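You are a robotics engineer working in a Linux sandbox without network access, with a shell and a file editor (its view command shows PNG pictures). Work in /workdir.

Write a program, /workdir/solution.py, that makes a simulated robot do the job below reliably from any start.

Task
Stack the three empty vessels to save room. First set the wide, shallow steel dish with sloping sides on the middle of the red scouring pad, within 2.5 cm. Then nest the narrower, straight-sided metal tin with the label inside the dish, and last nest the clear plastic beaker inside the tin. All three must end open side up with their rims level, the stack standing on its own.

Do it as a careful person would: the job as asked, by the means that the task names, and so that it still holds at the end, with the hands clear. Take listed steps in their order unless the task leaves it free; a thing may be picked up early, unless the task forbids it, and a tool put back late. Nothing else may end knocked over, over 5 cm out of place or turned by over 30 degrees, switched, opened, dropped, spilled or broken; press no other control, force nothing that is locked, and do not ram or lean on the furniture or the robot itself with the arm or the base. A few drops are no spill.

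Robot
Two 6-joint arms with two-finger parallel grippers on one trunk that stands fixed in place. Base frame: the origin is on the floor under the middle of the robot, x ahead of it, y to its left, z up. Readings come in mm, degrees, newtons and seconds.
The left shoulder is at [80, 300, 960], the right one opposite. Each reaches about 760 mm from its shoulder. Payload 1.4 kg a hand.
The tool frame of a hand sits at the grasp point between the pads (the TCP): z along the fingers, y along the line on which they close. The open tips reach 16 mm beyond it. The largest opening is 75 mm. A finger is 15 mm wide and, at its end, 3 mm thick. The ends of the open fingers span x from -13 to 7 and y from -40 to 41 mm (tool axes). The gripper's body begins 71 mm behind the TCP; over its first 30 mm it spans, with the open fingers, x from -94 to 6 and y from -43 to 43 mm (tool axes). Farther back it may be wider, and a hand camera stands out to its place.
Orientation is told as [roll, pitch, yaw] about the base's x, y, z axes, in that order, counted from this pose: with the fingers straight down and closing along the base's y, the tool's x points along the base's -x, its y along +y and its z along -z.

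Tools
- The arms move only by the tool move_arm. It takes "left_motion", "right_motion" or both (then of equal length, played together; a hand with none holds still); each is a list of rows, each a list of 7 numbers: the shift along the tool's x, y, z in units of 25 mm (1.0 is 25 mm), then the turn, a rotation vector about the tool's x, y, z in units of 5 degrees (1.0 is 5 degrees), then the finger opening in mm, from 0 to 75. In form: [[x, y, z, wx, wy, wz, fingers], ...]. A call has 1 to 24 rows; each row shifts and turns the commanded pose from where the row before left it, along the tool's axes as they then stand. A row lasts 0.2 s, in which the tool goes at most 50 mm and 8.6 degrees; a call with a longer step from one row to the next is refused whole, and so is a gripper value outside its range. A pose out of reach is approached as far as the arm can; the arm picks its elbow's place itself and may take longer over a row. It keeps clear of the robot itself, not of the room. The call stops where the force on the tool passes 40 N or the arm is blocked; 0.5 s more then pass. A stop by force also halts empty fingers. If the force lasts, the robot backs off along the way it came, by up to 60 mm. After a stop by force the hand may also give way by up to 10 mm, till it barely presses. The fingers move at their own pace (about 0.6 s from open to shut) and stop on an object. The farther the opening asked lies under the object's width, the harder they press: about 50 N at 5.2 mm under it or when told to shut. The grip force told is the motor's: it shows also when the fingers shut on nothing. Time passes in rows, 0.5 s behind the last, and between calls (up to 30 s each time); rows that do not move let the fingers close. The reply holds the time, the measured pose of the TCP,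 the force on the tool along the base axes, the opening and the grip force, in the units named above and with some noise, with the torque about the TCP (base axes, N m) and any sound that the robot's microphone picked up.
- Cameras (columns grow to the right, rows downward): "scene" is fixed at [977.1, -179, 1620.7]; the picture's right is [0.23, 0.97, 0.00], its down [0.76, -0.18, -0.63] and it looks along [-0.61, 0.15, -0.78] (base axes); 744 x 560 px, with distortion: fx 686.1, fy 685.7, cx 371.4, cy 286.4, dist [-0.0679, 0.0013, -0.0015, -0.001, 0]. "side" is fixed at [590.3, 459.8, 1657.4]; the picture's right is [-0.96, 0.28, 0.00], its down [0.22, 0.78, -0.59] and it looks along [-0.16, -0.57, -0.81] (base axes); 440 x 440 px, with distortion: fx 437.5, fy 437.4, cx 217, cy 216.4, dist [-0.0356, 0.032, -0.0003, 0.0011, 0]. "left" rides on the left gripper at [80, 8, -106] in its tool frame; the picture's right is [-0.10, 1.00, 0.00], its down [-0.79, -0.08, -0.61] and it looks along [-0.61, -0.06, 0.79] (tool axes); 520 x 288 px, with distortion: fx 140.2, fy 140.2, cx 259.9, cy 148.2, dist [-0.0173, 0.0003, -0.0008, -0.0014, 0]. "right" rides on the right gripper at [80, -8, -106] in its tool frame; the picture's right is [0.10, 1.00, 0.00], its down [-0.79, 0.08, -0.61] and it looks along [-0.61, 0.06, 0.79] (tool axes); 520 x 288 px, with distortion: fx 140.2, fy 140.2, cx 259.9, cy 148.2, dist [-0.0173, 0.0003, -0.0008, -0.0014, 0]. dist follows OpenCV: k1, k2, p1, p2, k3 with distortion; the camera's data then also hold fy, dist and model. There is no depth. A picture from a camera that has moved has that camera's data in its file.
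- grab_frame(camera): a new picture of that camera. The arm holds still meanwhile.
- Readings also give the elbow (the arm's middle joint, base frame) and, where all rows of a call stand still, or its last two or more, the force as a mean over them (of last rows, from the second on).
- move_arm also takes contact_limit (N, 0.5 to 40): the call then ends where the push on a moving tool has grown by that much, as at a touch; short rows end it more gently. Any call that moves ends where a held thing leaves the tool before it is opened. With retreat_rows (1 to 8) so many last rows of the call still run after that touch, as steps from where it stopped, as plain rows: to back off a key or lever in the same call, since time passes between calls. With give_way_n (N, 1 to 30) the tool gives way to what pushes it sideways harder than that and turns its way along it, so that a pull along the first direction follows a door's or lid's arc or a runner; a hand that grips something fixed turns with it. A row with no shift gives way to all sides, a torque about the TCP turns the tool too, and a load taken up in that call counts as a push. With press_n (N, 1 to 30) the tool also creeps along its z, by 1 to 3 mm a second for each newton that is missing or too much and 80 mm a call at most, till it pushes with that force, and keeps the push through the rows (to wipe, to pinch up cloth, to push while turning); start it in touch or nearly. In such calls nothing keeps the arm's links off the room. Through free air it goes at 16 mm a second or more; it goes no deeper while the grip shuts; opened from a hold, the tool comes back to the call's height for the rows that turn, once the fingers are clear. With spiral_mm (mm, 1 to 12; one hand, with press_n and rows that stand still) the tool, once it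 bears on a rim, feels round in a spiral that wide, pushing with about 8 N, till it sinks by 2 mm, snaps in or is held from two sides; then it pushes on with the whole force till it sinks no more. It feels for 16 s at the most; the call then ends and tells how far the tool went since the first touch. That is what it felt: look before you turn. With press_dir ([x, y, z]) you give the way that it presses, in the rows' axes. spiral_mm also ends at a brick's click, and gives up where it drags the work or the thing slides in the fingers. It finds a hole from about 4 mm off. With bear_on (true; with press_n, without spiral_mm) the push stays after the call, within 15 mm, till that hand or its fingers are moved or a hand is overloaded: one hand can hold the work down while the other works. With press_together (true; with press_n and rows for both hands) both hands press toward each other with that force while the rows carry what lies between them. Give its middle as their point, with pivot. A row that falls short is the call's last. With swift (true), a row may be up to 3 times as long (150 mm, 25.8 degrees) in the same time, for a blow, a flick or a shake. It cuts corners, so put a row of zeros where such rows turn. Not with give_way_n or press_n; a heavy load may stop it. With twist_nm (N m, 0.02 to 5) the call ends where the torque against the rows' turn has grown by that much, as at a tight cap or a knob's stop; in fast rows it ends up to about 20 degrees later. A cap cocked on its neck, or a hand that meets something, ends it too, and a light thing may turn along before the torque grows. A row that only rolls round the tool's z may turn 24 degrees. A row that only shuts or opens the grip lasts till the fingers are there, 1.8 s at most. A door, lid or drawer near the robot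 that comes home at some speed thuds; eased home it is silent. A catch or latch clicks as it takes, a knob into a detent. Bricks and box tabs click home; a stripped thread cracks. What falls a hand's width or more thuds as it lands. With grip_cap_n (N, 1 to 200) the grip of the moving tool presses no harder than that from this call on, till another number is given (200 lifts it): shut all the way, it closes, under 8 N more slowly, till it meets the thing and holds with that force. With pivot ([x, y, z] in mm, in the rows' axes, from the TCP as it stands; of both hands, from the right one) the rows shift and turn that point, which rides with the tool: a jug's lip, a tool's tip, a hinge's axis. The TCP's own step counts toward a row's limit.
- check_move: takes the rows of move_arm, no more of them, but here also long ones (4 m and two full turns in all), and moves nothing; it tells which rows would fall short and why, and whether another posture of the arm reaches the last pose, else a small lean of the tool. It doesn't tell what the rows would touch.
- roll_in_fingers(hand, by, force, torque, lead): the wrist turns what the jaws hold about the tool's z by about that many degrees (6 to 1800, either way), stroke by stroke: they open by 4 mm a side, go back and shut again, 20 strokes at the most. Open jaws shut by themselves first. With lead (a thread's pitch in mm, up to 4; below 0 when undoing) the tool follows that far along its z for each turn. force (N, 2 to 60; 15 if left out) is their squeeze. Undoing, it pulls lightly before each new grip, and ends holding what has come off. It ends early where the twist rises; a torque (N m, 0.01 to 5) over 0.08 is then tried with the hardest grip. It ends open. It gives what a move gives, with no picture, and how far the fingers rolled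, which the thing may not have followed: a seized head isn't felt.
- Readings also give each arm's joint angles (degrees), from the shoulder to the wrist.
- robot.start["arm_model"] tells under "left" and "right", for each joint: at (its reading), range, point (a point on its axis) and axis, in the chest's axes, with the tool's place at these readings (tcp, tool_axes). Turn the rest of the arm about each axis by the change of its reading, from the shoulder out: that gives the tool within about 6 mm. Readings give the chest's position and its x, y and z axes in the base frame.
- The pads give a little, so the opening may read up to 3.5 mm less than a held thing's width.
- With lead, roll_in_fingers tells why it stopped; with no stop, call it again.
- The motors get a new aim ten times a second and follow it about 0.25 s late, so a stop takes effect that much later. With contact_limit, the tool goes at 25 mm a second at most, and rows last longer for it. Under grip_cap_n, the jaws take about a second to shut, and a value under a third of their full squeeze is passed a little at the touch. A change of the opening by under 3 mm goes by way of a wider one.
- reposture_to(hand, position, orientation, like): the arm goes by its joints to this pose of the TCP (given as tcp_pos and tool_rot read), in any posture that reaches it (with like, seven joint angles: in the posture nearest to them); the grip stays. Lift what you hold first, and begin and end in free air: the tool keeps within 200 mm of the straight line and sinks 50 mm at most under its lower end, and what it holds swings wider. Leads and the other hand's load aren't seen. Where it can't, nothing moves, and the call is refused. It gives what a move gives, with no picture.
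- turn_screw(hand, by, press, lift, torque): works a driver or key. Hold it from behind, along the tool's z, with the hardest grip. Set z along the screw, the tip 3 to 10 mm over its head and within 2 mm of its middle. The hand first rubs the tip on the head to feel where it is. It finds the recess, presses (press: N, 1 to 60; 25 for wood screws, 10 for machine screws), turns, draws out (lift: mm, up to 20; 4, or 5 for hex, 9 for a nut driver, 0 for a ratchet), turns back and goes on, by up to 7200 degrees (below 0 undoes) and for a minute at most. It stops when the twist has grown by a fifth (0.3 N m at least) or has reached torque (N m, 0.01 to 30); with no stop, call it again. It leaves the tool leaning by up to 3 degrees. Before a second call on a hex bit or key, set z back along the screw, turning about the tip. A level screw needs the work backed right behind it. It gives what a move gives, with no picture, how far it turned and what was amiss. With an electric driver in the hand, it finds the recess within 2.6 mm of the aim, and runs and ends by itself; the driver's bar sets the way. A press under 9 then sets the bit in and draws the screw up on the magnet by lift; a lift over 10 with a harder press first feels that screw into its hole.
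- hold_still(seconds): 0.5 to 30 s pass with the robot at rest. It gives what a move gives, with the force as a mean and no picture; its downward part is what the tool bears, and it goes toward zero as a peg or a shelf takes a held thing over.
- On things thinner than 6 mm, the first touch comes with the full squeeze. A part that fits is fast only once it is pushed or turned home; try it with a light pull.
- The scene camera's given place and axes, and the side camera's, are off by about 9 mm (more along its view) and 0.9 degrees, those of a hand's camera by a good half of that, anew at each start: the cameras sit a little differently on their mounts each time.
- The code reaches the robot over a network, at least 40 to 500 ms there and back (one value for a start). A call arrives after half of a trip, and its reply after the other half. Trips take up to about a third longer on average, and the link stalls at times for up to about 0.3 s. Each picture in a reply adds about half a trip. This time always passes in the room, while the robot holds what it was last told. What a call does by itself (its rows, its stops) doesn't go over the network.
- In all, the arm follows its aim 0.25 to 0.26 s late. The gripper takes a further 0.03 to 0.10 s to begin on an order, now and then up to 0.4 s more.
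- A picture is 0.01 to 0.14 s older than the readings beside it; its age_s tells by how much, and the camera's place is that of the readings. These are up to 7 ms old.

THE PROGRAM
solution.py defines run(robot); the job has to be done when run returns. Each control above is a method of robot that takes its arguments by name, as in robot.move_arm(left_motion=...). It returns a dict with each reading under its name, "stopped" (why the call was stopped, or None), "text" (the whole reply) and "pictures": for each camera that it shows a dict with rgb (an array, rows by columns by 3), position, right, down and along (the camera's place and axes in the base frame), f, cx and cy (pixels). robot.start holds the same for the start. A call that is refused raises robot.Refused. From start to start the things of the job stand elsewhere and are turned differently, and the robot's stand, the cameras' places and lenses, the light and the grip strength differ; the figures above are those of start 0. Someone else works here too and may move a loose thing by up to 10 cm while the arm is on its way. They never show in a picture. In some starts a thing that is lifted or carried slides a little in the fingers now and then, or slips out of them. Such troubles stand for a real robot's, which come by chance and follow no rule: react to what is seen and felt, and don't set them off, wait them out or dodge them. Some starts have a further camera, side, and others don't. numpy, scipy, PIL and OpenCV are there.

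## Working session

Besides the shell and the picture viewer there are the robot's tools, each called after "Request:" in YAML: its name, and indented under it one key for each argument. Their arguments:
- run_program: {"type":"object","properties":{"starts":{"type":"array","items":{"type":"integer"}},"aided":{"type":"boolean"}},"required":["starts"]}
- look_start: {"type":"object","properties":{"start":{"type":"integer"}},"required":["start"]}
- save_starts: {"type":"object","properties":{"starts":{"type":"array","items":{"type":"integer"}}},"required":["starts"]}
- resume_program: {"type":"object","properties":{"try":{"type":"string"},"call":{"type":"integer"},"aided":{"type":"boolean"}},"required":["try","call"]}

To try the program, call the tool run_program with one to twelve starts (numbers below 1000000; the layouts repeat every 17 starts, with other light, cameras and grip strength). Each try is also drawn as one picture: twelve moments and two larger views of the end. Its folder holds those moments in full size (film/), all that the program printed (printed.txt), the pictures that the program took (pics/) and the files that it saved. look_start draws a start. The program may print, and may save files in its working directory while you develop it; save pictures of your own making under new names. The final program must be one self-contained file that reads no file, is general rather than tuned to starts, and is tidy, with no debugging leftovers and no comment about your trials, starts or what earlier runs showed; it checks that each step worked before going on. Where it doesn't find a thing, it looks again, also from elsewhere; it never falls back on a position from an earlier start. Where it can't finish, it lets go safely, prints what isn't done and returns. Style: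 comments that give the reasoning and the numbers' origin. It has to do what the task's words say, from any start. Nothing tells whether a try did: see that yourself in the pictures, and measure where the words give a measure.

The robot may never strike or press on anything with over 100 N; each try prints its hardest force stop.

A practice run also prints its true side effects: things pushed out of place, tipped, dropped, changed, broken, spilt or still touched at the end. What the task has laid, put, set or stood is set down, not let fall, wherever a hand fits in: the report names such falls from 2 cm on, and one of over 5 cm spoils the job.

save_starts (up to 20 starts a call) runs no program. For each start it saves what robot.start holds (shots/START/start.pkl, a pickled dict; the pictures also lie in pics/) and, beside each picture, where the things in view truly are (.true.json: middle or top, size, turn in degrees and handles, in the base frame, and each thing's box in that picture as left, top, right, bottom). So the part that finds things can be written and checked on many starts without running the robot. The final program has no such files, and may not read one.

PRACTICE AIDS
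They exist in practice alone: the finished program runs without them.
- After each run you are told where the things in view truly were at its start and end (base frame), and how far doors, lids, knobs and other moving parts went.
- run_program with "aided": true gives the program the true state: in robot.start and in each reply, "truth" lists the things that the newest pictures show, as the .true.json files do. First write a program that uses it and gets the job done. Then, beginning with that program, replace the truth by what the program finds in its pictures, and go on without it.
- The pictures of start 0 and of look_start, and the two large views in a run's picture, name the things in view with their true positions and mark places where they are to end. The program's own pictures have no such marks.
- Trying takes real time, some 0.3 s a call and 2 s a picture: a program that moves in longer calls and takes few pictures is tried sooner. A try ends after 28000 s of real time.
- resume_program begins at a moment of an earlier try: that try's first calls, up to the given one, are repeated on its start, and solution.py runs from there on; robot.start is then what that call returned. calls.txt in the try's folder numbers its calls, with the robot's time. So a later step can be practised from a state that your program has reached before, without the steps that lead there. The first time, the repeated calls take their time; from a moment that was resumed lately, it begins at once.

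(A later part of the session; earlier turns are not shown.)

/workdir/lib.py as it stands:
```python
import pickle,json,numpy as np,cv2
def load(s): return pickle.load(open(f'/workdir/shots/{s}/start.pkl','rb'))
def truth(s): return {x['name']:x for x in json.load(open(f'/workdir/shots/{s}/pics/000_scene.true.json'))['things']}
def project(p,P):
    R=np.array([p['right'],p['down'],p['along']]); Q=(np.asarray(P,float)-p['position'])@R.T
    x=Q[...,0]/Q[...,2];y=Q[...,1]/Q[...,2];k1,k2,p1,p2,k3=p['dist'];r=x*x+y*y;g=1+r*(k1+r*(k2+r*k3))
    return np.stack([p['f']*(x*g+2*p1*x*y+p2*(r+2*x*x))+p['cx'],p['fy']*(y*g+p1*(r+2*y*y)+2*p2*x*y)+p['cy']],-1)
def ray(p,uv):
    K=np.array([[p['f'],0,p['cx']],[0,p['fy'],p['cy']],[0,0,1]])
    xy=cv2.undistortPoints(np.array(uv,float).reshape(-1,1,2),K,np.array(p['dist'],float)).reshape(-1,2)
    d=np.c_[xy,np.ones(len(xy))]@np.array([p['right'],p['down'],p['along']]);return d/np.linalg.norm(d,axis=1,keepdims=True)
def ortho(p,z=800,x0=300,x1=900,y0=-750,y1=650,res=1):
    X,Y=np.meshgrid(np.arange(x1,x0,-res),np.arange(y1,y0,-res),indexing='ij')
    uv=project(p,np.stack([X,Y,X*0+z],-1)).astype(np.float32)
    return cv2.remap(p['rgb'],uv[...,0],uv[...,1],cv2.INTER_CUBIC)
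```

View /workdir/pics/o.png

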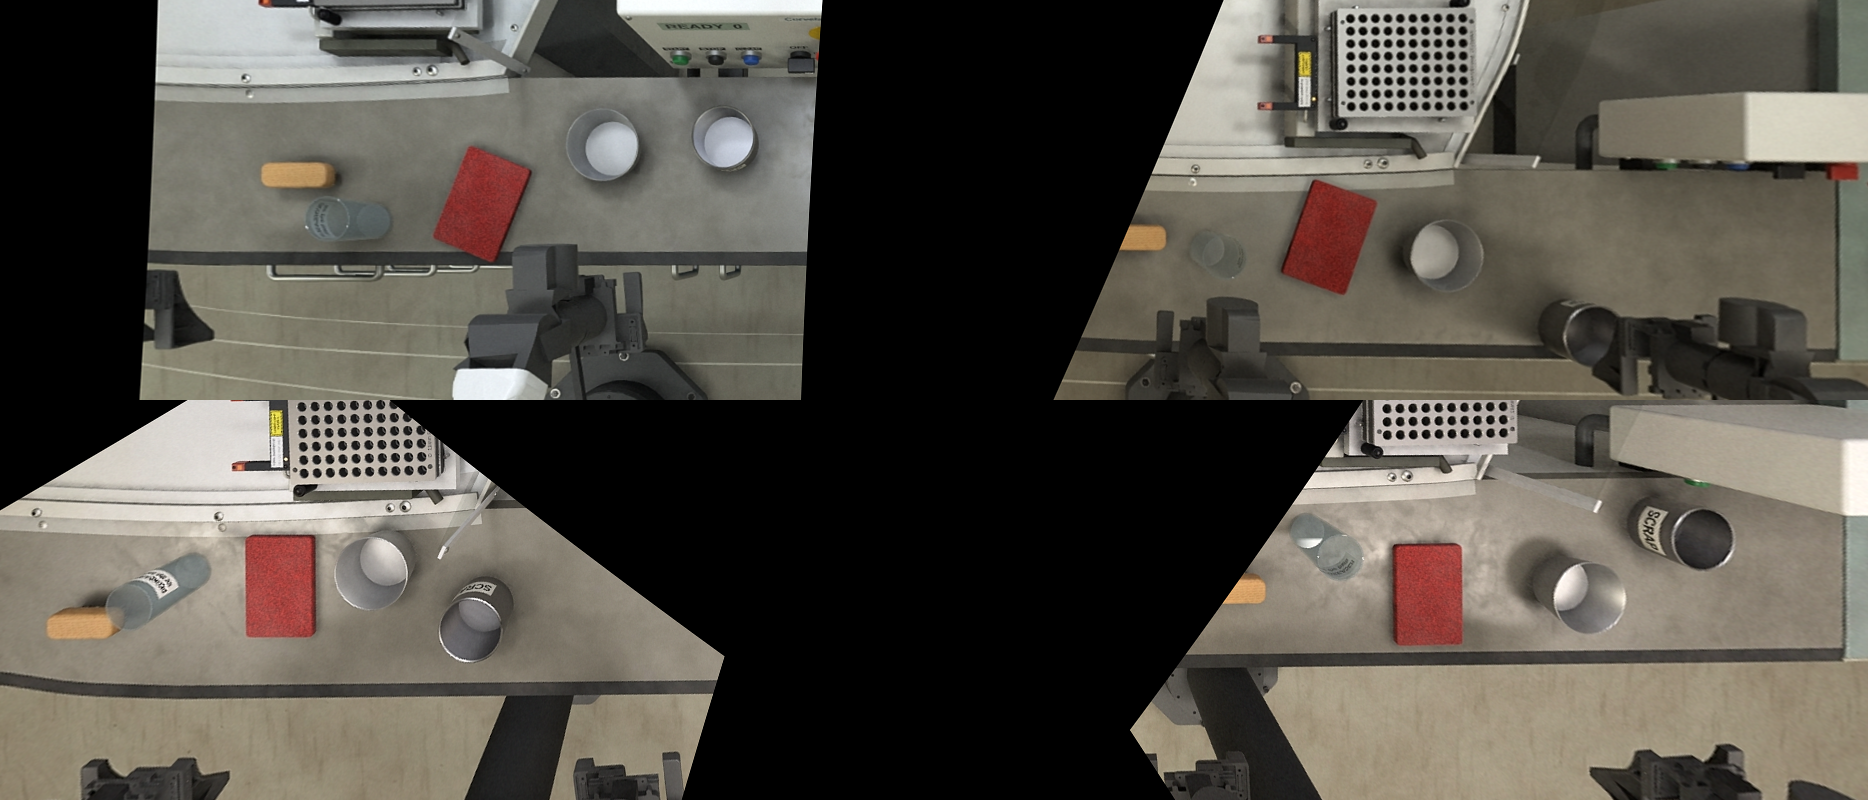

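```bash
cd /workdir; cat > base.py <<'E'
import numpy as np, pickle, cv2
from scipy.spatial.transform import Rotation as Rot
R0=np.diag([-1.,1,-1])
def toolR(rpy): return Rot.from_euler('xyz',rpy,degrees=True).as_matrix()@R0
def pose(r,h): return np.array(r[h+'_tcp_pos'],float),toolR(r[h+'_tool_rot'])
BASE={'left':np.array([60.,300]),'right':np.array([60.,-300])}
def az(h,p): d=np.array(p[:2])-BASE[h]; return np.degrees(np.arctan2(d[1],d[0]))
class Dev:
    def __init__(s,robot):
        s.r=robot;s.last=robot.start;s.grip={'left':75,'right':75};s.log=[]
    def rec(s,tag,r):
        s.log.append((tag,r))
        return r
    def save(s): pickle.dump(s.log,open('log.pkl','wb'))
    def go(s,h,p,R,grip=None,step=30,tag='',still=1,**kw):
        p0,Ra=pose(s.last,h)
        if grip is not None: s.grip[h]=grip
        rv=Rot.from_matrix(Ra.T@R).as_rotvec()
        n=int(max(1,np.ceil(np.linalg.norm(p-p0)/step),np.ceil(np.degrees(np.linalg.norm(rv))/6)))
        rows=[];Rk=Ra
        for k in range(n):
            rows.append([*(Rk.T@(p-p0)/n/25),*(np.degrees(rv)/n/5),s.grip[h]]);Rk=Rk@Rot.from_rotvec(rv/n).as_matrix()
        rows+=[[0]*6+[s.grip[h]]]*still
        rows=[[float(x) for x in r] for r in rows]
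        for i in range(0,len(rows),24):
            s.last=s.r.move_arm(**{h+'_motion':rows[i:i+24]},**kw)
        q,Rq=pose(s.last,h)
        print(tag,h,'t',s.last['time_s'],'err',(q-p).round(1),np.degrees(Rot.from_matrix(Rq@R.T).as_rotvec()).round(1),'F',s.last[h+'_contact_force'],'g',s.last[h+'_gripper_width'],s.last[h+'_gripper_force'],s.last['stopped'],list(s.last.get('pictures',{})))
        s.rec(tag,s.last)
        return s.last
    def look(s,c,tag=''):
        r=s.r.grab_frame(camera=c);s.rec(tag+':'+c,r);return r
def tr(r): return {x['name']:x for x in (r['truth']['things'] if isinstance(r['truth'],dict) else r['truth'])}
E
cat > exp1.py <<'E'
def run(robot):
    d=Dev(robot);T=tr(robot.start);h='right';d.rec('start',robot.start)
    def show(r):
        for k,v in tr(r).items():
            if 'size' in v and ('dish' in k or 'tin' in k or 'beaker' in k): print('     ',k,v['centre'],v['tilt'],v['foot_top_z'])
    try:
        pad=np.array(T['scouring pad']['centre'])
        for name,Rr,H,roll,zb in (('weighing dish',47,41,-14,809),('scrap tin',43,55,0,822)):
            c=np.array(T[name]['centre']);c[2]=800+H
            side=-1
            def P(c,th=40):
                a=az(h,c);Rz=Rot.from_euler('z',a,degrees=True).as_matrix()
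                R=Rz@Rot.from_euler('x',roll*side,degrees=True).as_matrix()@toolR([0,-th,0])
                return c+Rz@[0,side*Rr,-7],R,Rz[:,0]
            g,R,f=P(c)
            p0,Rs=pose(d.last,h)
            d.go(h,np.array([*p0[:2],960]),Rs,tag='up')
            d.go(h,g-60*f+[0,0,90],R,grip=40,tag='hover');r=d.look(h,'hover');print(r.keys());print(r['text'])
            d.go(h,g-60*f+[0,0,90],R,tag='hover2');d.look(h,'hover2')
            d.go(h,g-30*f+[0,0,50],R,tag='hover3');d.look(h,'hover3')
            d.go(h,g+[0,0,30],R,tag='pre');d.look(h,'pre')
            d.go(h,g,R,tag='down',step=10);d.look(h,'down');show(d.look('scene','down'))
            d.last=robot.move_arm(right_motion=[[0,0,0,0,0,0,0]]);d.grip[h]=0;print(d.last['text'])
            d.look(h,'shut');show(d.look('scene','shut'))
            d.go(h,g+[0,0,90],R,tag='lift',step=15);d.look(h,'lift');show(d.look('scene','lift'))
            c2=np.array([pad[0],pad[1],zb+H])
            if 'tin' in name: c2[:2]=tr(d.look('scene'))['weighing dish']['centre'][:2]
            g,R,f=P(c2)
            d.go(h,g-60*f+[0,0,80],R,tag='over');d.look(h,'over')
            d.go(h,g+[0,0,50],R,tag='over2');d.look(h,'over2');r=d.look('scene','over2');show(r)
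            e=c2-tr(r)[name]['centre'];e[2]=0
            g=pose(d.last,h)[0]+e;g[2]=pose(d.last,h)[0][2]
            d.go(h,g,R,tag='over3');d.look(h,'over3');r=d.look('scene','over3');show(r)
            for k in range(3):
                rr=d.go(h,g-[0,0,25*(k+1)-5],R,tag='lower',step=5,contact_limit=6);show(d.look('scene','lower'))
                if rr['stopped']: break
            d.look(h,'low')
            d.last=robot.move_arm(right_motion=[[0,0,0,0,0,0,20]]);d.grip[h]=20
            show(d.look('scene','open'))
            g,R=pose(d.last,h)
            d.go(h,g+[0,0,40],R,tag='out',step=10)
            d.go(h,g-60*f+[0,0,90],R,tag='out2');d.look(h,'out2');show(d.look('scene','out2'))
    finally: d.save()
E
cat base.py exp1.py > solution.py
```

```text
(no output)
```

Request:
run_program:
  starts: [0]
  aided: true

```text
start 0: the program ran to its end; ended at 56 s after 71 calls; force stops 1, the hardest at 40 N; side effects: none; picture: runs/003_start0/film.png
truly, at the start (base frame, mm): weighing dish middle [501.0, -82.0, 820.0], turned 2.0 degrees; scouring pad middle [564.0, 78.0, 805.0], turned -170.0 degrees; scrap tin middle [558.0, -290.0, 828.0], turned -41.0 degrees; degreaser beaker middle [570.0, 225.0, 843.0], turned -91.0 degrees; nail brush middle [639.0, 370.0, 817.0], turned -90.0 degrees; jaws drawer middle [652.0, 235.0, 687.0], slid to 0.0 (shut 0.0, open 420.0); green start button middle [736.0, -385.0, 850.0], slid to -0.0 (shut 0.0, open 4.0); black stop button middle [736.0, -435.0, 850.0], slid to -0.0 (shut 0.0, open 4.0); blue count clear button middle [736.0, -485.0, 850.0], slid to -0.0 (shut 0.0, open 4.0); cell light switch middle [732.0, -556.0, 852.0], turned to 90.0 degrees (shut 0.0, open 90.0);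 collets drawer middle [652.0, 235.0, 557.0], slid to 0.0 (shut 0.0, open 420.0); console emergency stop middle [719.0, -600.0, 935.0], slid to 0.0 (shut 0.0, open 8.0)
truly, at the end (base frame, mm): weighing dish middle [538.0, 50.0, 829.0], turned 15.0 degrees; scouring pad middle [562.0, 80.0, 804.0], turned -169.0 degrees; scrap tin middle [538.0, 51.0, 853.0], turned -14.0 degrees; degreaser beaker middle [570.0, 225.0, 843.0], turned -91.0 degrees; nail brush middle [639.0, 370.0, 817.0], turned -90.0 degrees; jaws drawer middle [652.0, 235.0, 687.0], slid to 0.0 (shut 0.0, open 420.0); eighty-hole perforated plate middle [874.0, 6.0, 876.0], turned -89.0 degrees; collets drawer middle [652.0, 235.0, 557.0], slid to 0.0 (shut 0.0, open 420.0)
truly, parts that move: jaws drawer slides from 0 (shut) to 420 (open) mm: 0 at the start, 0 to 0 on the way, 0 at the end; green start button slides from 0 (shut) to 4 (open) mm: -0 at the start, -0 to -0 on the way, -0 at the end; black stop button slides from 0 (shut) to 4 (open) mm: -0 at the start, -0 to -0 on the way, -0 at the end; blue count clear button slides from 0 (shut) to 4 (open) mm: -0 at the start, -0 to -0 on the way, -0 at the end; cell light switch turns from 0 (shut) to 90 (open) degrees: 90 at the start, 90 to 90 on the way, 90 at the end; collets drawer slides from 0 (shut) to 420 (open) mm: 0 at the start, 0 to 0 on the way, 0 at the end; console emergency stop slides from 0 (shut) to 8 (open) mm: 0 at the start, 0 to 0 on the way, 0 at the end; narrow cupboard door turns from 0 (shut) to 100 (open) degrees: 0 at the start, 0 to 0 on the way, 0 at the end
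contact_force: [-2.8, 0.2, 1.7]
right_mean force: [-3.3, -0.02, 1.69]
right_wrist_torque: [-0.03, 0.1, 0.03]
right_gripper_width: 4.8
right_gripper_force: 49.9
right_joint angles: [-4.6, 32.3, 0.0, 99.8, 7.4, 86.4, -4.0]
right_elbow: [220.0, -313.1, 1183.0]
right joints allow a turn about the tool's z of: [120.0, -110.0]
chest position: [-0.1, -0.0, 960.1]
chest axes: [[1.0, 0.0, 0.0], [0.0, 1.0, 0.0], [0.0, 0.0, 1.0]]
stops so far: 1, the hardest at 40 N
      weighing dish [539.0, 51.0, 829.0] 0 [809.0, 850.0]
      scrap tin [565.0, -292.0, 828.0] 0 [800.0, 856.0]
      degreaser beaker [570.0, 225.0, 843.0] 0 [800.0, 885.0]
lift right t 41.9 err [ -4.9   0.6 -20.3] [ 0.1  2.4 -0.1] F [0.9, -0.1, -3.5] g 4.8 49.9 None []
      weighing dish [539.0, 51.0, 829.0] 0 [809.0, 850.0]
      scrap tin [553.0, -291.0, 892.0] 3 [861.0, 923.0]
      degreaser beaker [570.0, 225.0, 843.0] 0 [800.0, 885.0]
over right t 45.8 err [ 0.5 -2.3 10.6] [-0.3 -1.6 -0.1] F [-3.4, -2.1, -1.5] g 4.5 50.3 None []
over2 right t 47.5 err [ 1.7 -0.5  1.2] [-0.5 -0.2  0. ] F [-9.4, -5.5, -3.8] g 4.5 50.1 None []
      weighing dish [539.0, 51.0, 829.0] 0 [809.0, 850.0]
      scrap tin [545.0, 37.0, 893.0] 2 [864.0, 923.0]
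      degreaser beaker [570.0, 225.0, 843.0] 0 [800.0, 885.0]
over3 right t 49.1 err [-0.9 -0.3 -0.8] [0.1 0.3 0.2] F [-3.5, -2.4, -1.9] g 4.5 50.3 None []
      weighing dish [539.0, 51.0, 829.0] 0 [809.0, 850.0]
      scrap tin [537.0, 50.0, 892.0] 1 [864.0, 921.0]
      degreaser beaker [570.0, 225.0, 843.0] 0 [800.0, 885.0]
lower right t 50.6 err [-1.1 -1.3 18.1] [0.  0.5 0.2] F [1.9, 0.0, 0.1] g 4.5 49.7 stopped in row 2 (right hand): the force on the tool changed by as much as was asked; the commanded pose now lies on the row's line, as far along as the tool got []
      weighing dish [539.0, 51.0, 829.0] 0 [809.0, 850.0]
      scrap tin [537.0, 50.0, 891.0] 1 [862.0, 920.0]
      degreaser beaker [570.0, 225.0, 843.0] 0 [800.0, 885.0]
      weighing dish [538.0, 50.0, 829.0] 0 [809.0, 850.0]
      scrap tin [538.0, 51.0, 853.0] 2 [823.0, 882.0]
      degreaser beaker [570.0, 225.0, 843.0] 0 [800.0, 885.0]
out right t 54.1 err [1.2 0.9 6.5] [ 0.6 -1.1 -0. ] F [-7.7, -6.3, -2.9] g 19.5 0.1 None []
out2 right t 55.5 err [ 0.8  3.4 -3.9] [-0.3  0.7 -0.1] F [4.8, 3.7, 3.7] g 19.5 0.1 None []
      weighing dish [538.0, 50.0, 829.0] 0 [809.0, 850.0]
      scrap tin [538.0, 51.0, 853.0] 2 [823.0, 882.0]
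      degreaser beaker [570.0, 225.0, 843.0] 0 [800.0, 885.0]
```

```bash
cd /workdir; ls runs/003_start0 runs/003_start0/pics | head -30; sed -n 1,32p runs/003_start0/printed.txt | cut -c1-260; grep -v -E "^(left|right)[_ ]|^chest|beaker|^time" runs/003_start0/printed.txt | sed -n 12,60p | cut -c1-220
```

```text
runs/003_start0:
calls.txt
film
film.png
log.pkl
pics
printed.txt
solution.py

runs/003_start0/pics:
000_left.json
000_left.png
000_right.json
000_right.png
000_scene.json
000_scene.png
000_side.json
000_side.png
003_right.json
003_right.png
006_right.json
006_right.png
008_right.json
008_right.png
010_right.json
010_right.png
012_right.json
012_right.png
014_scene.json
014_scene.png
up right t 1.5 err [-1.6  0.  -5.3] [ 0.   0.9 -0.1] F [-0.9, 0.3, -1.5] g 75.0 0.0 None []
hover right t 3.9 err [ 2.9 -2.6  4.7] [-0.6 -0.4 -0.3] F [3.4, 0.1, 1.2] g 39.9 0.1 None []
dict_keys(['stopped', 'text', 'taken', 'truth', 'pictures'])
taken
hover2 right t 5.3 err [-0.2 -0.3 -0.3] [-0.1 -0.1 -0.1] F [3.3, 0.2, 0.7] g 39.9 0.1 None []
hover3 right t 6.8 err [-4.8  0.   2.8] [ 0.4 -0.1  0.5] F [-4.6, -0.8, -0.3] g 39.9 0.1 None []
pre right t 8.3 err [2.8 2.5 3.3] [ 0.5 -0.6  0.3] F [-2.2, -1.2, 0.3] g 39.9 0.0 None []
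down right t 10.2 err [3.2 1.3 2.9] [-0.1 -0.3 -0.2] F [0.2, -0.3, 1.4] g 39.9 0.0 None []
      weighing dish [501.0, -82.0, 820.0] 0 [800.0, 841.0]
      scrap tin [558.0, -290.0, 828.0] 0 [800.0, 855.0]
      degreaser beaker [570.0, 225.0, 843.0] 0 [800.0, 885.0]
time_s: 11.8
left_tcp_pos: [395.8, 302.8, 885.0]
left_tool_rot: [0.4, 0.1, 0.0]
left_contact_force: [-0.1, 0.4, 1.2]
left_mean force: [-0.24, -0.01, -0.2]
left_wrist_torque: [-0.01, 0.01, 0.01]
left_gripper_width: 75.0
left_gripper_force: 0.0
left_joint angles: [-0.3, 26.6, 0.0, 93.4, 60.0, 90.4, -0.3]
left_elbow: [197.9, 301.1, 1195.8]
right_tcp_pos: [524.9, -122.6, 836.7]
right_tool_rot: [17.8, -38.9, 14.9]
right_contact_force: [-1.8, -0.4, 1.7]
right_mean force: [-1.04, -0.35, 1.75]
right_wrist_torque: [0.03, -0.05, 0.02]
right_gripper_width: 3.9
right_gripper_force: 50.1
right_joint angles: [15.0, 34.3, 0.0, 101.3, 5.4, 72.3, 0.1]
right_elbow: [222.9, -256.0, 1178.1]
right joints allow a turn about the tool's z of: [120.0, -120.0]
chest position: [-0.1, -0.0, 960.1]
      scrap tin [558.0, -290.0, 828.0] 0 [800.0, 855.0]
lift right t 14.4 err [ -4.8  -0.9 -18.5] [-0.9  2.2 -0.1] F [1.1, -0.3, -1.9] g 3.9 50.0 None []
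      weighing dish [499.0, -90.0, 890.0] 3 [866.0, 914.0]
      scrap tin [558.0, -290.0, 828.0] 0 [800.0, 855.0]
over right t 16.8 err [ 2.  -1.2 15.3] [ 0.5 -1.9 -0. ] F [-6.7, -2.9, -1.3] g 3.9 50.1 None []
over2 right t 18.6 err [4.5 1.5 8.4] [ 0.8 -1.6  0.2] F [-3.6, -2.4, 0.2] g 3.9 49.6 None []
      weighing dish [541.0, 51.0, 835.0] 7 [808.0, 862.0]
      scrap tin [558.0, -290.0, 828.0] 0 [800.0, 855.0]
over3 right t 20.0 err [-23.2 -27.4  -3.2] [ 1.  -1.3  0.1] F [-19.7, -10.3, -2.0] g 3.9 50.4 None []
      weighing dish [540.0, 51.0, 832.0] 7 [805.0, 859.0]
      scrap tin [558.0, -290.0, 828.0] 0 [800.0, 855.0]
lower right t 21.8 err [-45.4 -38.8 -39.8] [-2.7  6.4  0.2] F [12.3, 6.0, 0.0] g 3.9 49.4 stopped in row 1 (right hand): the force on the tool changed by as much as was asked; the commanded pose now lies on the row's lin
      weighing dish [543.0, 53.0, 833.0] 6 [807.0, 859.0]
      scrap tin [558.0, -290.0, 828.0] 0 [800.0, 855.0]
      weighing dish [543.0, 53.0, 829.0] 0 [809.0, 850.0]
      scrap tin [558.0, -290.0, 828.0] 0 [800.0, 855.0]
out right t 25.0 err [-14.6  -7.6 -47. ] [-1.6  4.2 -0.1] F [9.0, 4.9, -2.1] g 20.1 0.0 stopped in row 4 (right hand): the force on the tool passed its limit at 40 N (the readings are from after the stop); the commanded 
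out2 right t 26.6 err [-1.9  3.2 -7.3] [-0.8  0.7  0.2] F [13.3, 6.6, 2.3] g 20.1 0.1 None []
      weighing dish [539.0, 51.0, 829.0] 0 [809.0, 850.0]
      scrap tin [558.0, -290.0, 828.0] 0 [800.0, 855.0]
up right t 28.2 err [ 2.6  0.3 19.3] [ 1.5 -2.8 -0. ] F [6.7, 3.3, 2.9] g 20.1 0.1 None []
hover right t 31.5 err [-0.9 -1.5 -3. ] [0.1 0.9 0.2] F [4.7, -0.3, 1.1] g 39.9 0.1 None []
dict_keys(['stopped', 'text', 'taken', 'truth', 'pictures'])
taken
hover2 right t 32.8 err [-0.5 -0.8 -0.4] [-0.1  0.1 -0.1] F [2.9, -0.5, 1.0] g 39.9 0.0 None []
hover3 right t 34.4 err [-3.5  0.1  4.2] [-0.1 -0.3  0.1] F [-4.7, -0.3, -1.0] g 39.9 0.0 None []
pre right t 35.9 err [ 0.3 -1.6  1.6] [-0.2 -0.5  0.1] F [-5.5, -0.7, 0.8] g 39.9 0.0 None []
down right t 37.8 err [ 6.2 -0.6  6.6] [-0.1 -0.9  0. ] F [-1.1, -0.7, 2.0] g 39.9 0.2 None []
      weighing dish [539.0, 51.0, 829.0] 0 [809.0, 850.0]
      scrap tin [558.0, -290.0, 828.0] 0 [800.0, 855.0]
stops so far: 1, the hardest at 40 N
      weighing dish [539.0, 51.0, 829.0] 0 [809.0, 850.0]
      scrap tin [565.0, -292.0, 828.0] 0 [800.0, 856.0]
lift right t 41.9 err [ -4.9   0.6 -20.3] [ 0.1  2.4 -0.1] F [0.9, -0.1, -3.5] g 4.8 49.9 None []
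      weighing dish [539.0, 51.0, 829.0] 0 [809.0, 850.0]
      scrap tin [553.0, -291.0, 892.0] 3 [861.0, 923.0]
over right t 45.8 err [ 0.5 -2.3 10.6] [-0.3 -1.6 -0.1] F [-3.4, -2.1, -1.5] g 4.5 50.3 None []
over2 right t 47.5 err [ 1.7 -0.5  1.2] [-0.5 -0.2  0. ] F [-9.4, -5.5, -3.8] g 4.5 50.1 None []
      weighing dish [539.0, 51.0, 829.0] 0 [809.0, 850.0]
      scrap tin [545.0, 37.0, 893.0] 2 [864.0, 923.0]
over3 right t 49.1 err [-0.9 -0.3 -0.8] [0.1 0.3 0.2] F [-3.5, -2.4, -1.9] g 4.5 50.3 None []
      weighing dish [539.0, 51.0, 829.0] 0 [809.0, 850.0]
      scrap tin [537.0, 50.0, 892.0] 1 [864.0, 921.0]
lower right t 50.6 err [-1.1 -1.3 18.1] [0.  0.5 0.2] F [1.9, 0.0, 0.1] g 4.5 49.7 stopped in row 2 (right hand): the force on the tool changed by as much as was asked; the commanded pose now lies on the row's line, as f
      weighing dish [539.0, 51.0, 829.0] 0 [809.0, 850.0]
      scrap tin [537.0, 50.0, 891.0] 1 [862.0, 920.0]
      weighing dish [538.0, 50.0, 829.0] 0 [809.0, 850.0]
      scrap tin [538.0, 51.0, 853.0] 2 [823.0, 882.0]
out right t 54.1 err [1.2 0.9 6.5] [ 0.6 -1.1 -0. ] F [-7.7, -6.3, -2.9] g 19.5 0.1 None []
```

View /workdir/runs/003_start0/film.png

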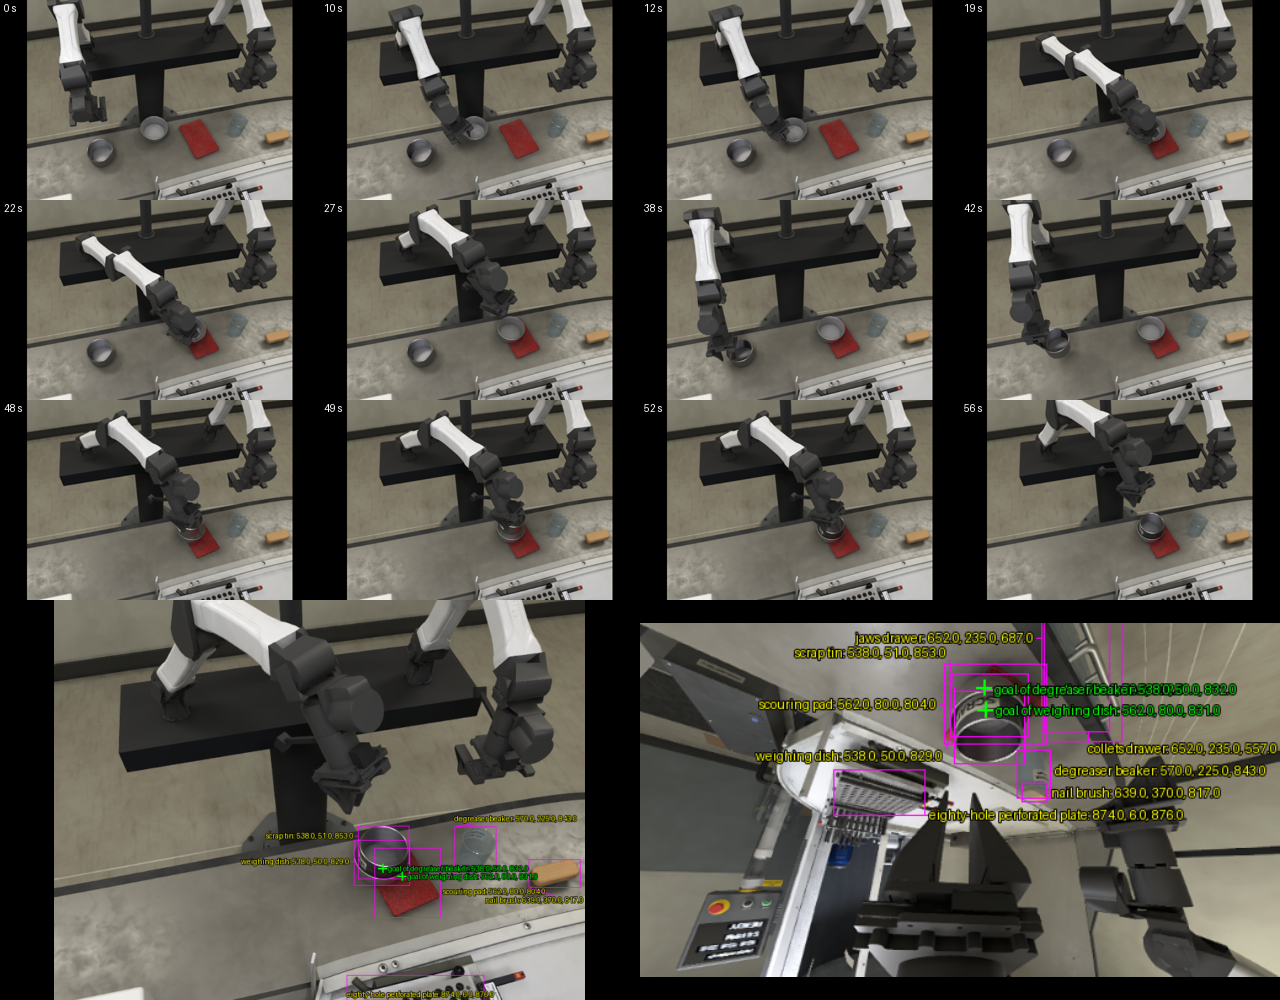

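```bash
cd /workdir; python3 -c "
import pickle,numpy as np,cv2
L=pickle.load(open('runs/003_start0/log.pkl','rb'))
ims=[]
for tag,r in L:
    if 'right_tcp_pos' in r: print(tag,r['right_tcp_pos'],r['right_tool_rot'],r['right_joint angles'], (r['stopped'] or '')[60:])
    if tag.endswith(':right'):
        im=r['pictures']['right']['rgb'][:,:,::-1].copy();cv2.putText(im,tag,(5,20),0,.6,(0,255,255),2);ims.append(im)
print(len(ims))
while len(ims)%4: ims.append(ims[0]*0)
cv2.imwrite('pics/h.png',np.vstack([np.hstack(ims[i:i+4]) for i in range(0,len(ims),4)]))
"
```

```text
start [399.1, -302.8, 884.5] [-0.3, -0.5, 0.0] [-0.3, 26.7, 0.0, 93.3, 59.5, 90.3, -0.3] 
up [397.5, -302.8, 954.7] [-0.3, 0.4, -0.1] [-0.3, 24.9, 0.0, 79.9, 75.5, 90.3, -0.2] 
hover [470.9, -153.3, 928.7] [17.2, -38.8, 15.0] [12.8, 14.1, 0.0, 107.7, 20.0, 71.4, -1.8] 
hover2 [467.8, -151.0, 923.7] [17.9, -38.7, 14.8] [13.1, 14.1, 0.0, 108.9, 18.8, 71.0, -1.5] 
hover3 [490.1, -137.4, 886.8] [18.5, -38.8, 15.0] [14.0, 22.2, 0.0, 107.3, 12.1, 70.8, -0.9] 
pre [524.6, -121.6, 867.3] [18.5, -39.3, 14.8] [15.0, 31.0, 0.0, 99.1, 10.6, 71.6, 0.1] 
down [525.0, -122.8, 836.9] [17.8, -38.9, 14.8] [15.0, 34.3, 0.0, 101.3, 5.5, 72.3, 0.1] 
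lift [517.0, -125.0, 905.5] [17.7, -36.2, 14.9] [15.0, 28.0, 0.0, 92.9, 22.9, 72.3, 0.1] 
over [546.2, 3.2, 938.3] [17.5, -40.5, 25.7] [27.1, 42.9, 0.0, 63.1, 33.2, 73.4, 1.1] 
over2 [596.7, 41.9, 901.4] [18.1, -40.4, 25.5] [28.1, 71.1, 0.0, 18.8, 49.1, 73.6, 2.1] 
over3 [596.5, 41.5, 898.2] [18.4, -40.2, 25.3] [28.1, 70.3, 0.0, 21.1, 47.8, 73.4, 2.2] 
lower [574.3, 30.1, 841.6] [18.4, -31.6, 25.4] [28.0, 71.5, 0.0, 28.2, 48.0, 73.0, 2.3]  by as much as was asked; the commanded pose now lies on the row's line, as far along as the tool got
out [562.7, 24.1, 842.8] [18.8, -28.3, 25.1] [27.8, 71.6, 0.0, 26.8, 52.5, 72.5, 2.5] its limit at 40 N (the readings are from after the stop); the commanded pose is now the measured one
out2 [527.4, -1.1, 932.5] [17.9, -31.8, 25.9] [27.4, 47.3, 0.0, 53.4, 47.1, 72.9, 1.4] 
up [530.0, -0.8, 979.3] [18.0, -35.0, 25.8] [27.4, 45.7, 0.0, 46.7, 52.2, 72.9, 1.3] 
hover [498.0, -335.7, 935.0] [0.2, -39.1, 1.2] [-5.8, 13.1, 0.0, 106.2, 21.9, 85.4, -5.5] 
hover2 [498.4, -335.0, 937.6] [-0.1, -39.9, 1.1] [-5.7, 12.4, 0.0, 106.8, 21.0, 85.8, -5.2] 
hover3 [525.4, -333.5, 902.2] [-0.2, -40.3, 1.4] [-5.0, 20.1, 0.0, 105.5, 14.2, 86.1, -4.9] 
pre [559.2, -334.6, 879.6] [-0.3, -40.5, 1.4] [-4.8, 28.7, 0.0, 98.5, 12.4, 86.2, -4.7] 
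down [565.1, -333.6, 854.6] [-0.2, -40.9, 1.3] [-4.6, 32.0, 0.0, 99.8, 7.4, 86.4, -4.4] 
lift [554.0, -332.4, 917.7] [0.2, -37.6, 0.9] [-4.5, 26.7, 0.0, 91.0, 24.8, 86.5, -4.3] 
over [516.5, -21.4, 960.6] [-1.6, -41.1, 37.2] [31.0, 31.6, 0.0, 75.4, 32.0, 87.5, -4.7] 
over2 [566.1, 15.8, 921.2] [-0.7, -39.9, 36.7] [31.5, 50.7, 0.0, 51.6, 37.9, 87.3, -4.0] 
over3 [559.2, 29.5, 920.4] [0.4, -39.8, 36.2] [32.9, 51.3, 0.0, 50.6, 38.3, 87.5, -2.5] 
lower [559.0, 28.5, 919.3] [0.4, -39.6, 36.2] [32.9, 51.4, 0.0, 50.5, 38.6, 87.5, -2.6]  by as much as was asked; the commanded pose now lies on the row's line, as far along as the tool got
out [559.7, 29.2, 966.3] [0.2, -40.8, 36.3] [32.9, 52.2, 0.0, 38.9, 48.2, 87.5, -2.6] 
out2 [510.9, -3.8, 1005.9] [0.6, -38.7, 36.0] [32.7, 36.4, 0.0, 56.4, 48.7, 87.4, -2.6] 
24
```

View /workdir/pics/h.png

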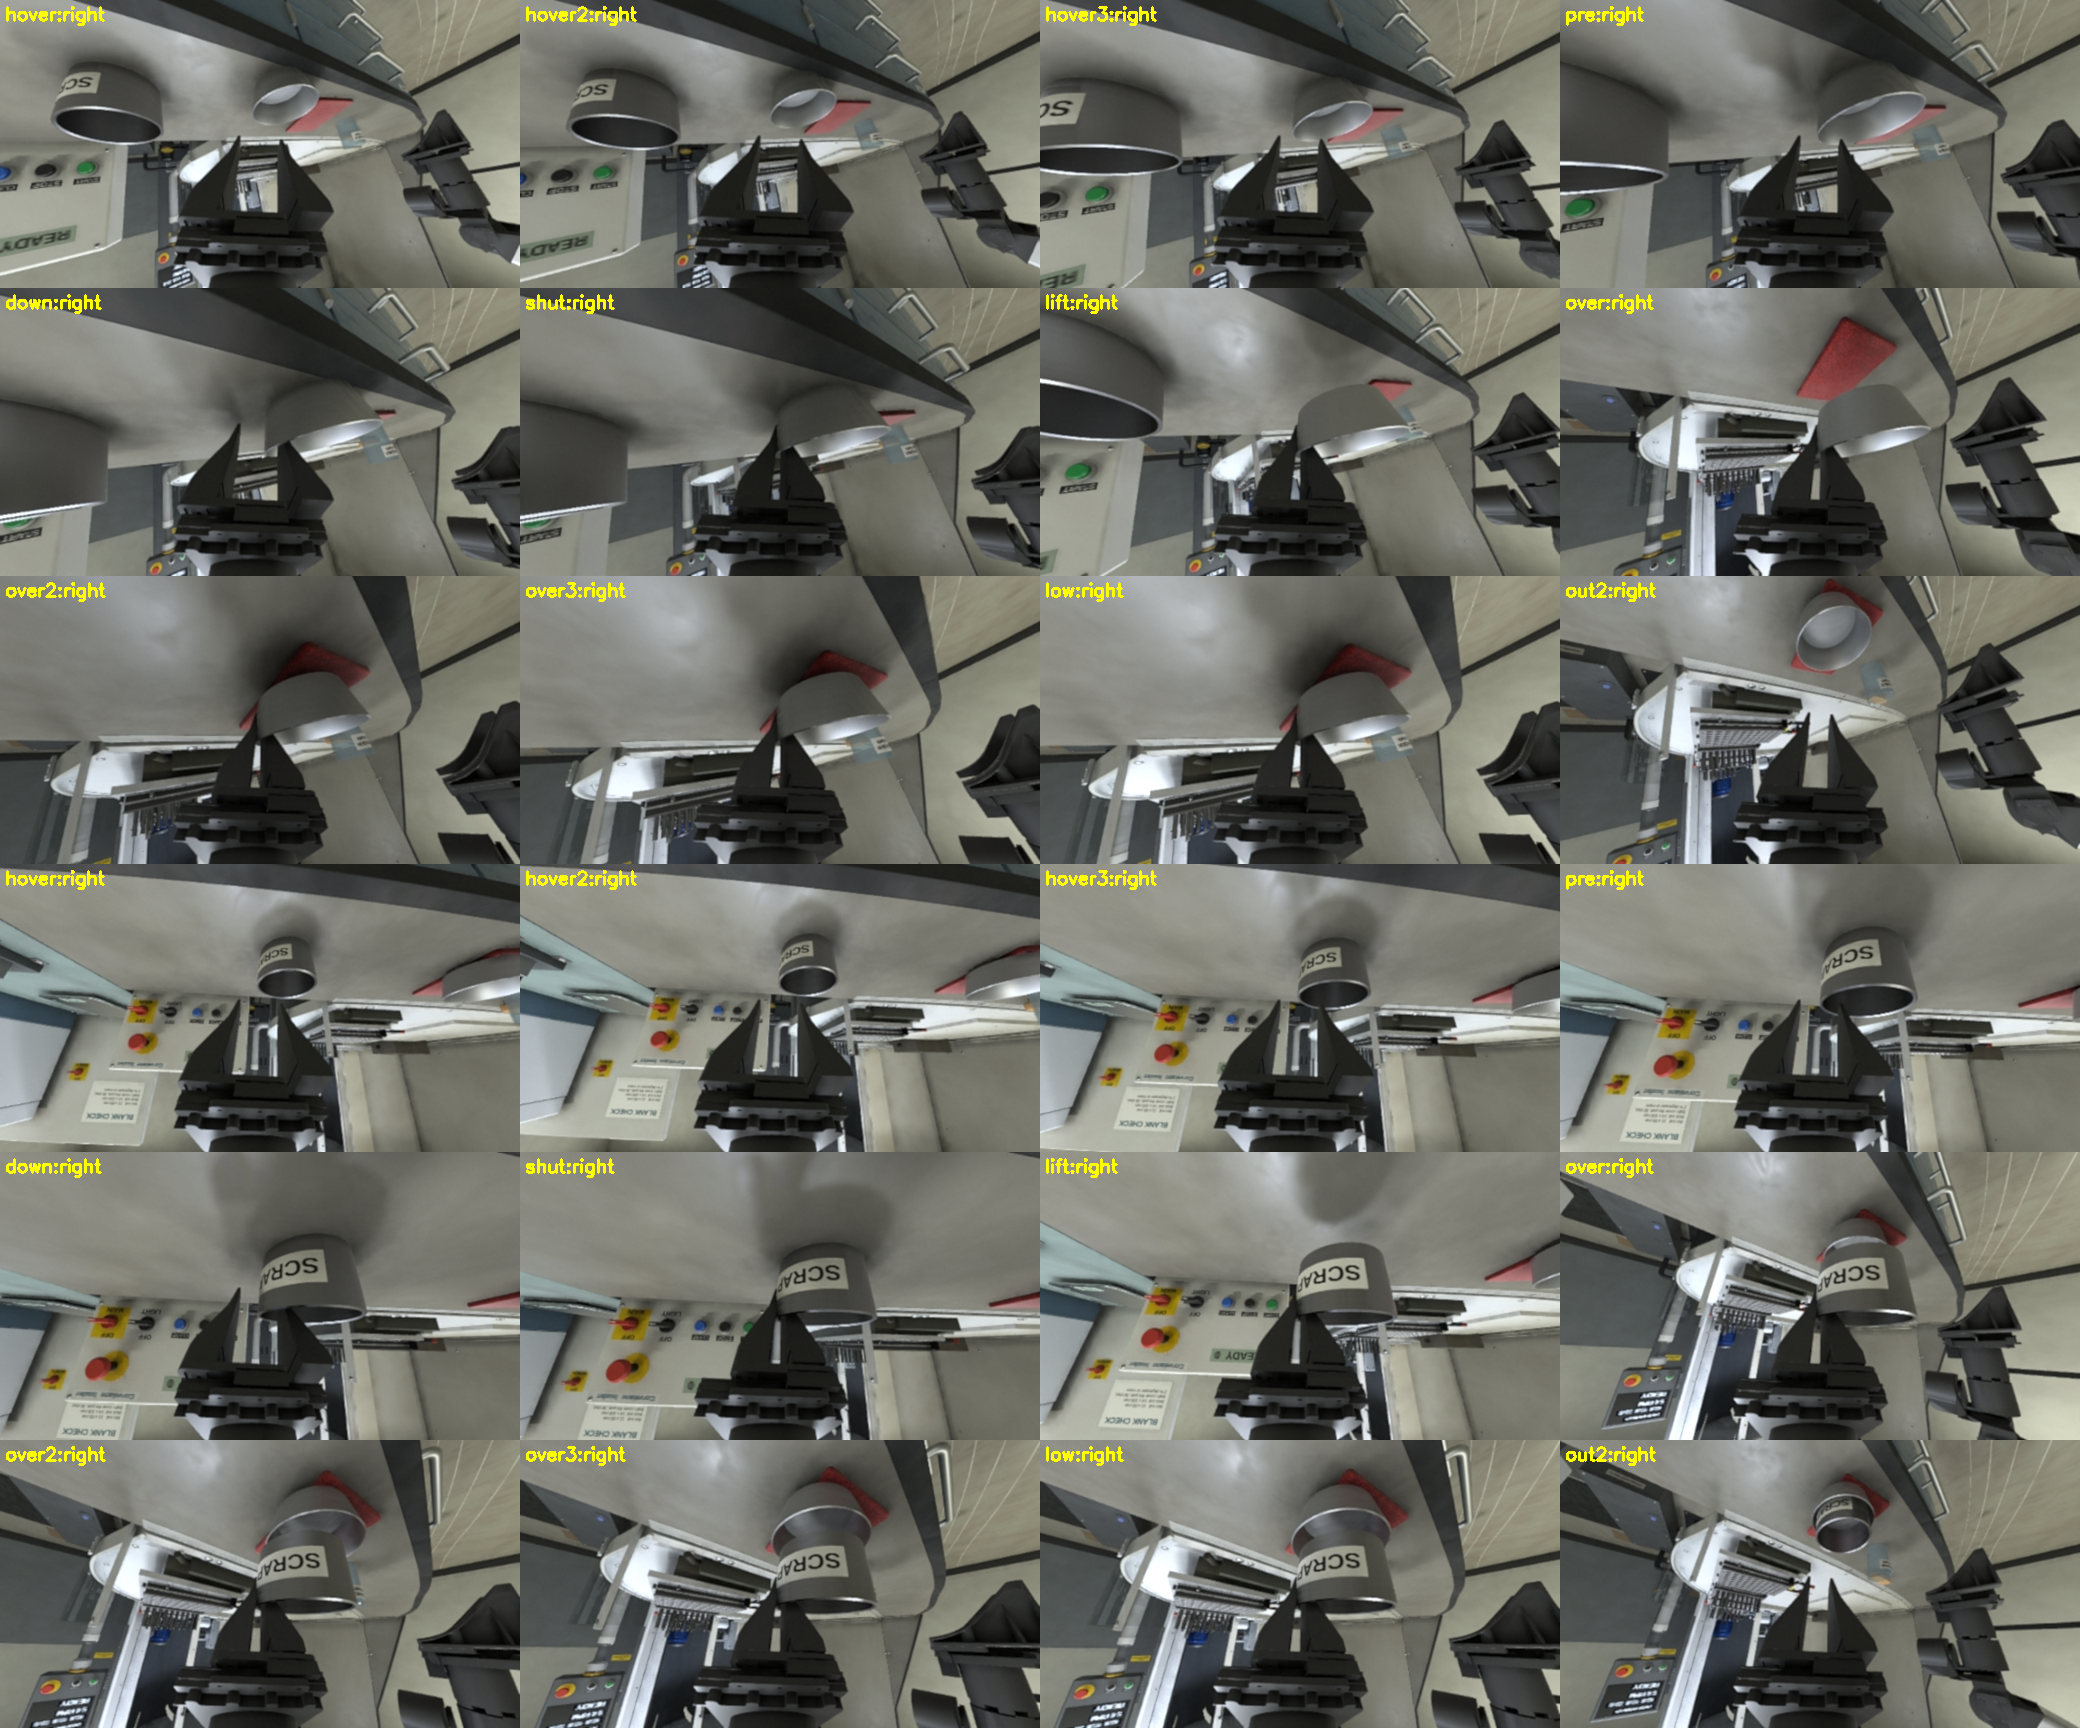

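```bash
cd /workdir; python3 -c "
import pickle,numpy as np,cv2
from base import *
L=pickle.load(open('runs/003_start0/log.pkl','rb'))
for tag,r in L:
    if 'right_tcp_pos' in r: p,R=pose(r,'right')
    if tag.endswith(':right'):
        c=r['pictures']['right'];C=np.array([c['right'],c['down'],c['along']])
        print(tag,(R.T@(c['position']-p)).round(1),(R.T@c['along']).round(3),c['age_s'],r['taken'] if tag=='hover:right' else '')
"; sed -n 18,34p runs/003_start0/calls.txt | cut -c1-200; grep -n "stopped in" runs/003_start0/printed.txt | cut -c1-500
```

```text
hover:right [  80.9   -9.  -107.7] [-0.61  0.06  0.79] 0.047 
hover2:right [  80.7   -8.7 -107.6] [-0.609  0.06   0.791] 0.033 
hover3:right [  81.    -8.8 -107.7] [-0.609  0.06   0.791] 0.052 
pre:right [  81.    -8.6 -107.5] [-0.61  0.06  0.79] 0.038 
down:right [  81.    -8.8 -107.3] [-0.61   0.061  0.79 ] 0.023 
shut:right [  81.1   -8.6 -107.2] [-0.61   0.062  0.79 ] 0.036 
lift:right [  81.    -9.  -107.5] [-0.61  0.06  0.79] 0.047 
over:right [  81.2   -8.6 -107.8] [-0.609  0.06   0.791] 0.036 
over2:right [  84.9   -8.6 -107.4] [-0.596  0.056  0.801] 0.032 
over3:right [  85.1   -8.7 -106.2] [-0.597  0.056  0.8  ] 0.034 
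low:right [  84.5   -9.  -105.6] [-0.598  0.056  0.799] 0.04 
out2:right [  81.6   -8.2 -108.5] [-0.608  0.059  0.792] 0.02 
hover:right [  80.4   -9.4 -107. ] [-0.609  0.059  0.791] 0.021 
hover2:right [  81.    -9.7 -107.3] [-0.61   0.059  0.79 ] 0.03 
hover3:right [  80.9   -8.9 -107.1] [-0.61   0.059  0.79 ] 0.039 
pre:right [  80.3   -9.5 -107.1] [-0.61  0.06  0.79] 0.025 
down:right [  80.7   -9.3 -107.1] [-0.609  0.059  0.791] 0.044 
shut:right [  81.9   -8.3 -106.3] [-0.607  0.054  0.793] 0.046 
lift:right [  80.8   -9.3 -107. ] [-0.61   0.059  0.79 ] 0.048 
over:right [  81.1   -8.4 -107.4] [-0.609  0.06   0.791] 0.042 
over2:right [  81.2   -8.5 -107.5] [-0.61  0.06  0.79] 0.028 
over3:right [  81.3   -8.2 -107.3] [-0.61   0.059  0.79 ] 0.04 
low:right [  81.1   -8.  -107.4] [-0.609  0.059  0.791] 0.019 
out2:right [  81.    -8.6 -107.4] [-0.609  0.059  0.791] 0.027 
18 14.8 s grab_frame
19 16.8 s move_arm
20 16.9 s grab_frame
21 18.6 s move_arm
22 18.8 s grab_frame
23 19.0 s grab_frame
24 20.0 s move_arm
25 20.1 s grab_frame
26 20.4 s grab_frame
27 21.8 s move_arm
28 22.0 s grab_frame
29 22.3 s grab_frame
30 23.4 s move_arm
31 23.6 s grab_frame
32 25.0 s move_arm
33 26.6 s move_arm
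34 26.8 s grab_frame
50:lower right t 21.8 err [-45.4 -38.8 -39.8] [-2.7  6.4  0.2] F [12.3, 6.0, 0.0] g 3.9 49.4 stopped in row 1 (right hand): the force on the tool changed by as much as was asked; the commanded pose now lies on the row's line, as far along as the tool got []
57:out right t 25.0 err [-14.6  -7.6 -47. ] [-1.6  4.2 -0.1] F [9.0, 4.9, -2.1] g 20.1 0.0 stopped in row 4 (right hand): the force on the tool passed its limit at 40 N (the readings are from after the stop); the commanded pose is now the measured one []
112:lower right t 50.6 err [-1.1 -1.3 18.1] [0.  0.5 0.2] F [1.9, 0.0, 0.1] g 4.5 49.7 stopped in row 2 (right hand): the force on the tool changed by as much as was asked; the commanded pose now lies on the row's line, as far along as the tool got []
```

```bash
cd /workdir; python3 -c "
import pickle,numpy as np,cv2
from base import *
from lib import *
L=pickle.load(open('runs/003_start0/log.pkl','rb'))
ims=[]
for tag,r in L:
    if 'right_tcp_pos' in r: last=r
    if tag in('over2:scene','over3:scene','lower:scene','lift:scene'):
        c=r['pictures']['scene'];im=cv2.resize(c['rgb'][:,:,::-1],None,fx=2,fy=2,interpolation=cv2.INTER_CUBIC)
        p,R=pose(last,'right')
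        for P in (p,last['right_elbow'],p+R@[80,-8,-106],p+R@[-44,0,-240],[80,-300,960]):
            u=project(c,P)*2;cv2.circle(im,tuple(u.astype(int).tolist()),5,(0,255,0),2)
        im=im[150:900,200:1150].copy();cv2.putText(im,tag,(5,20),0,.6,(0,255,255),2);ims.append(im)
cv2.imwrite('pics/h.png',np.vstack([np.hstack(ims[1:3]),np.hstack([ims[3],ims[5]])]))
"
```

```text
(no output)
```

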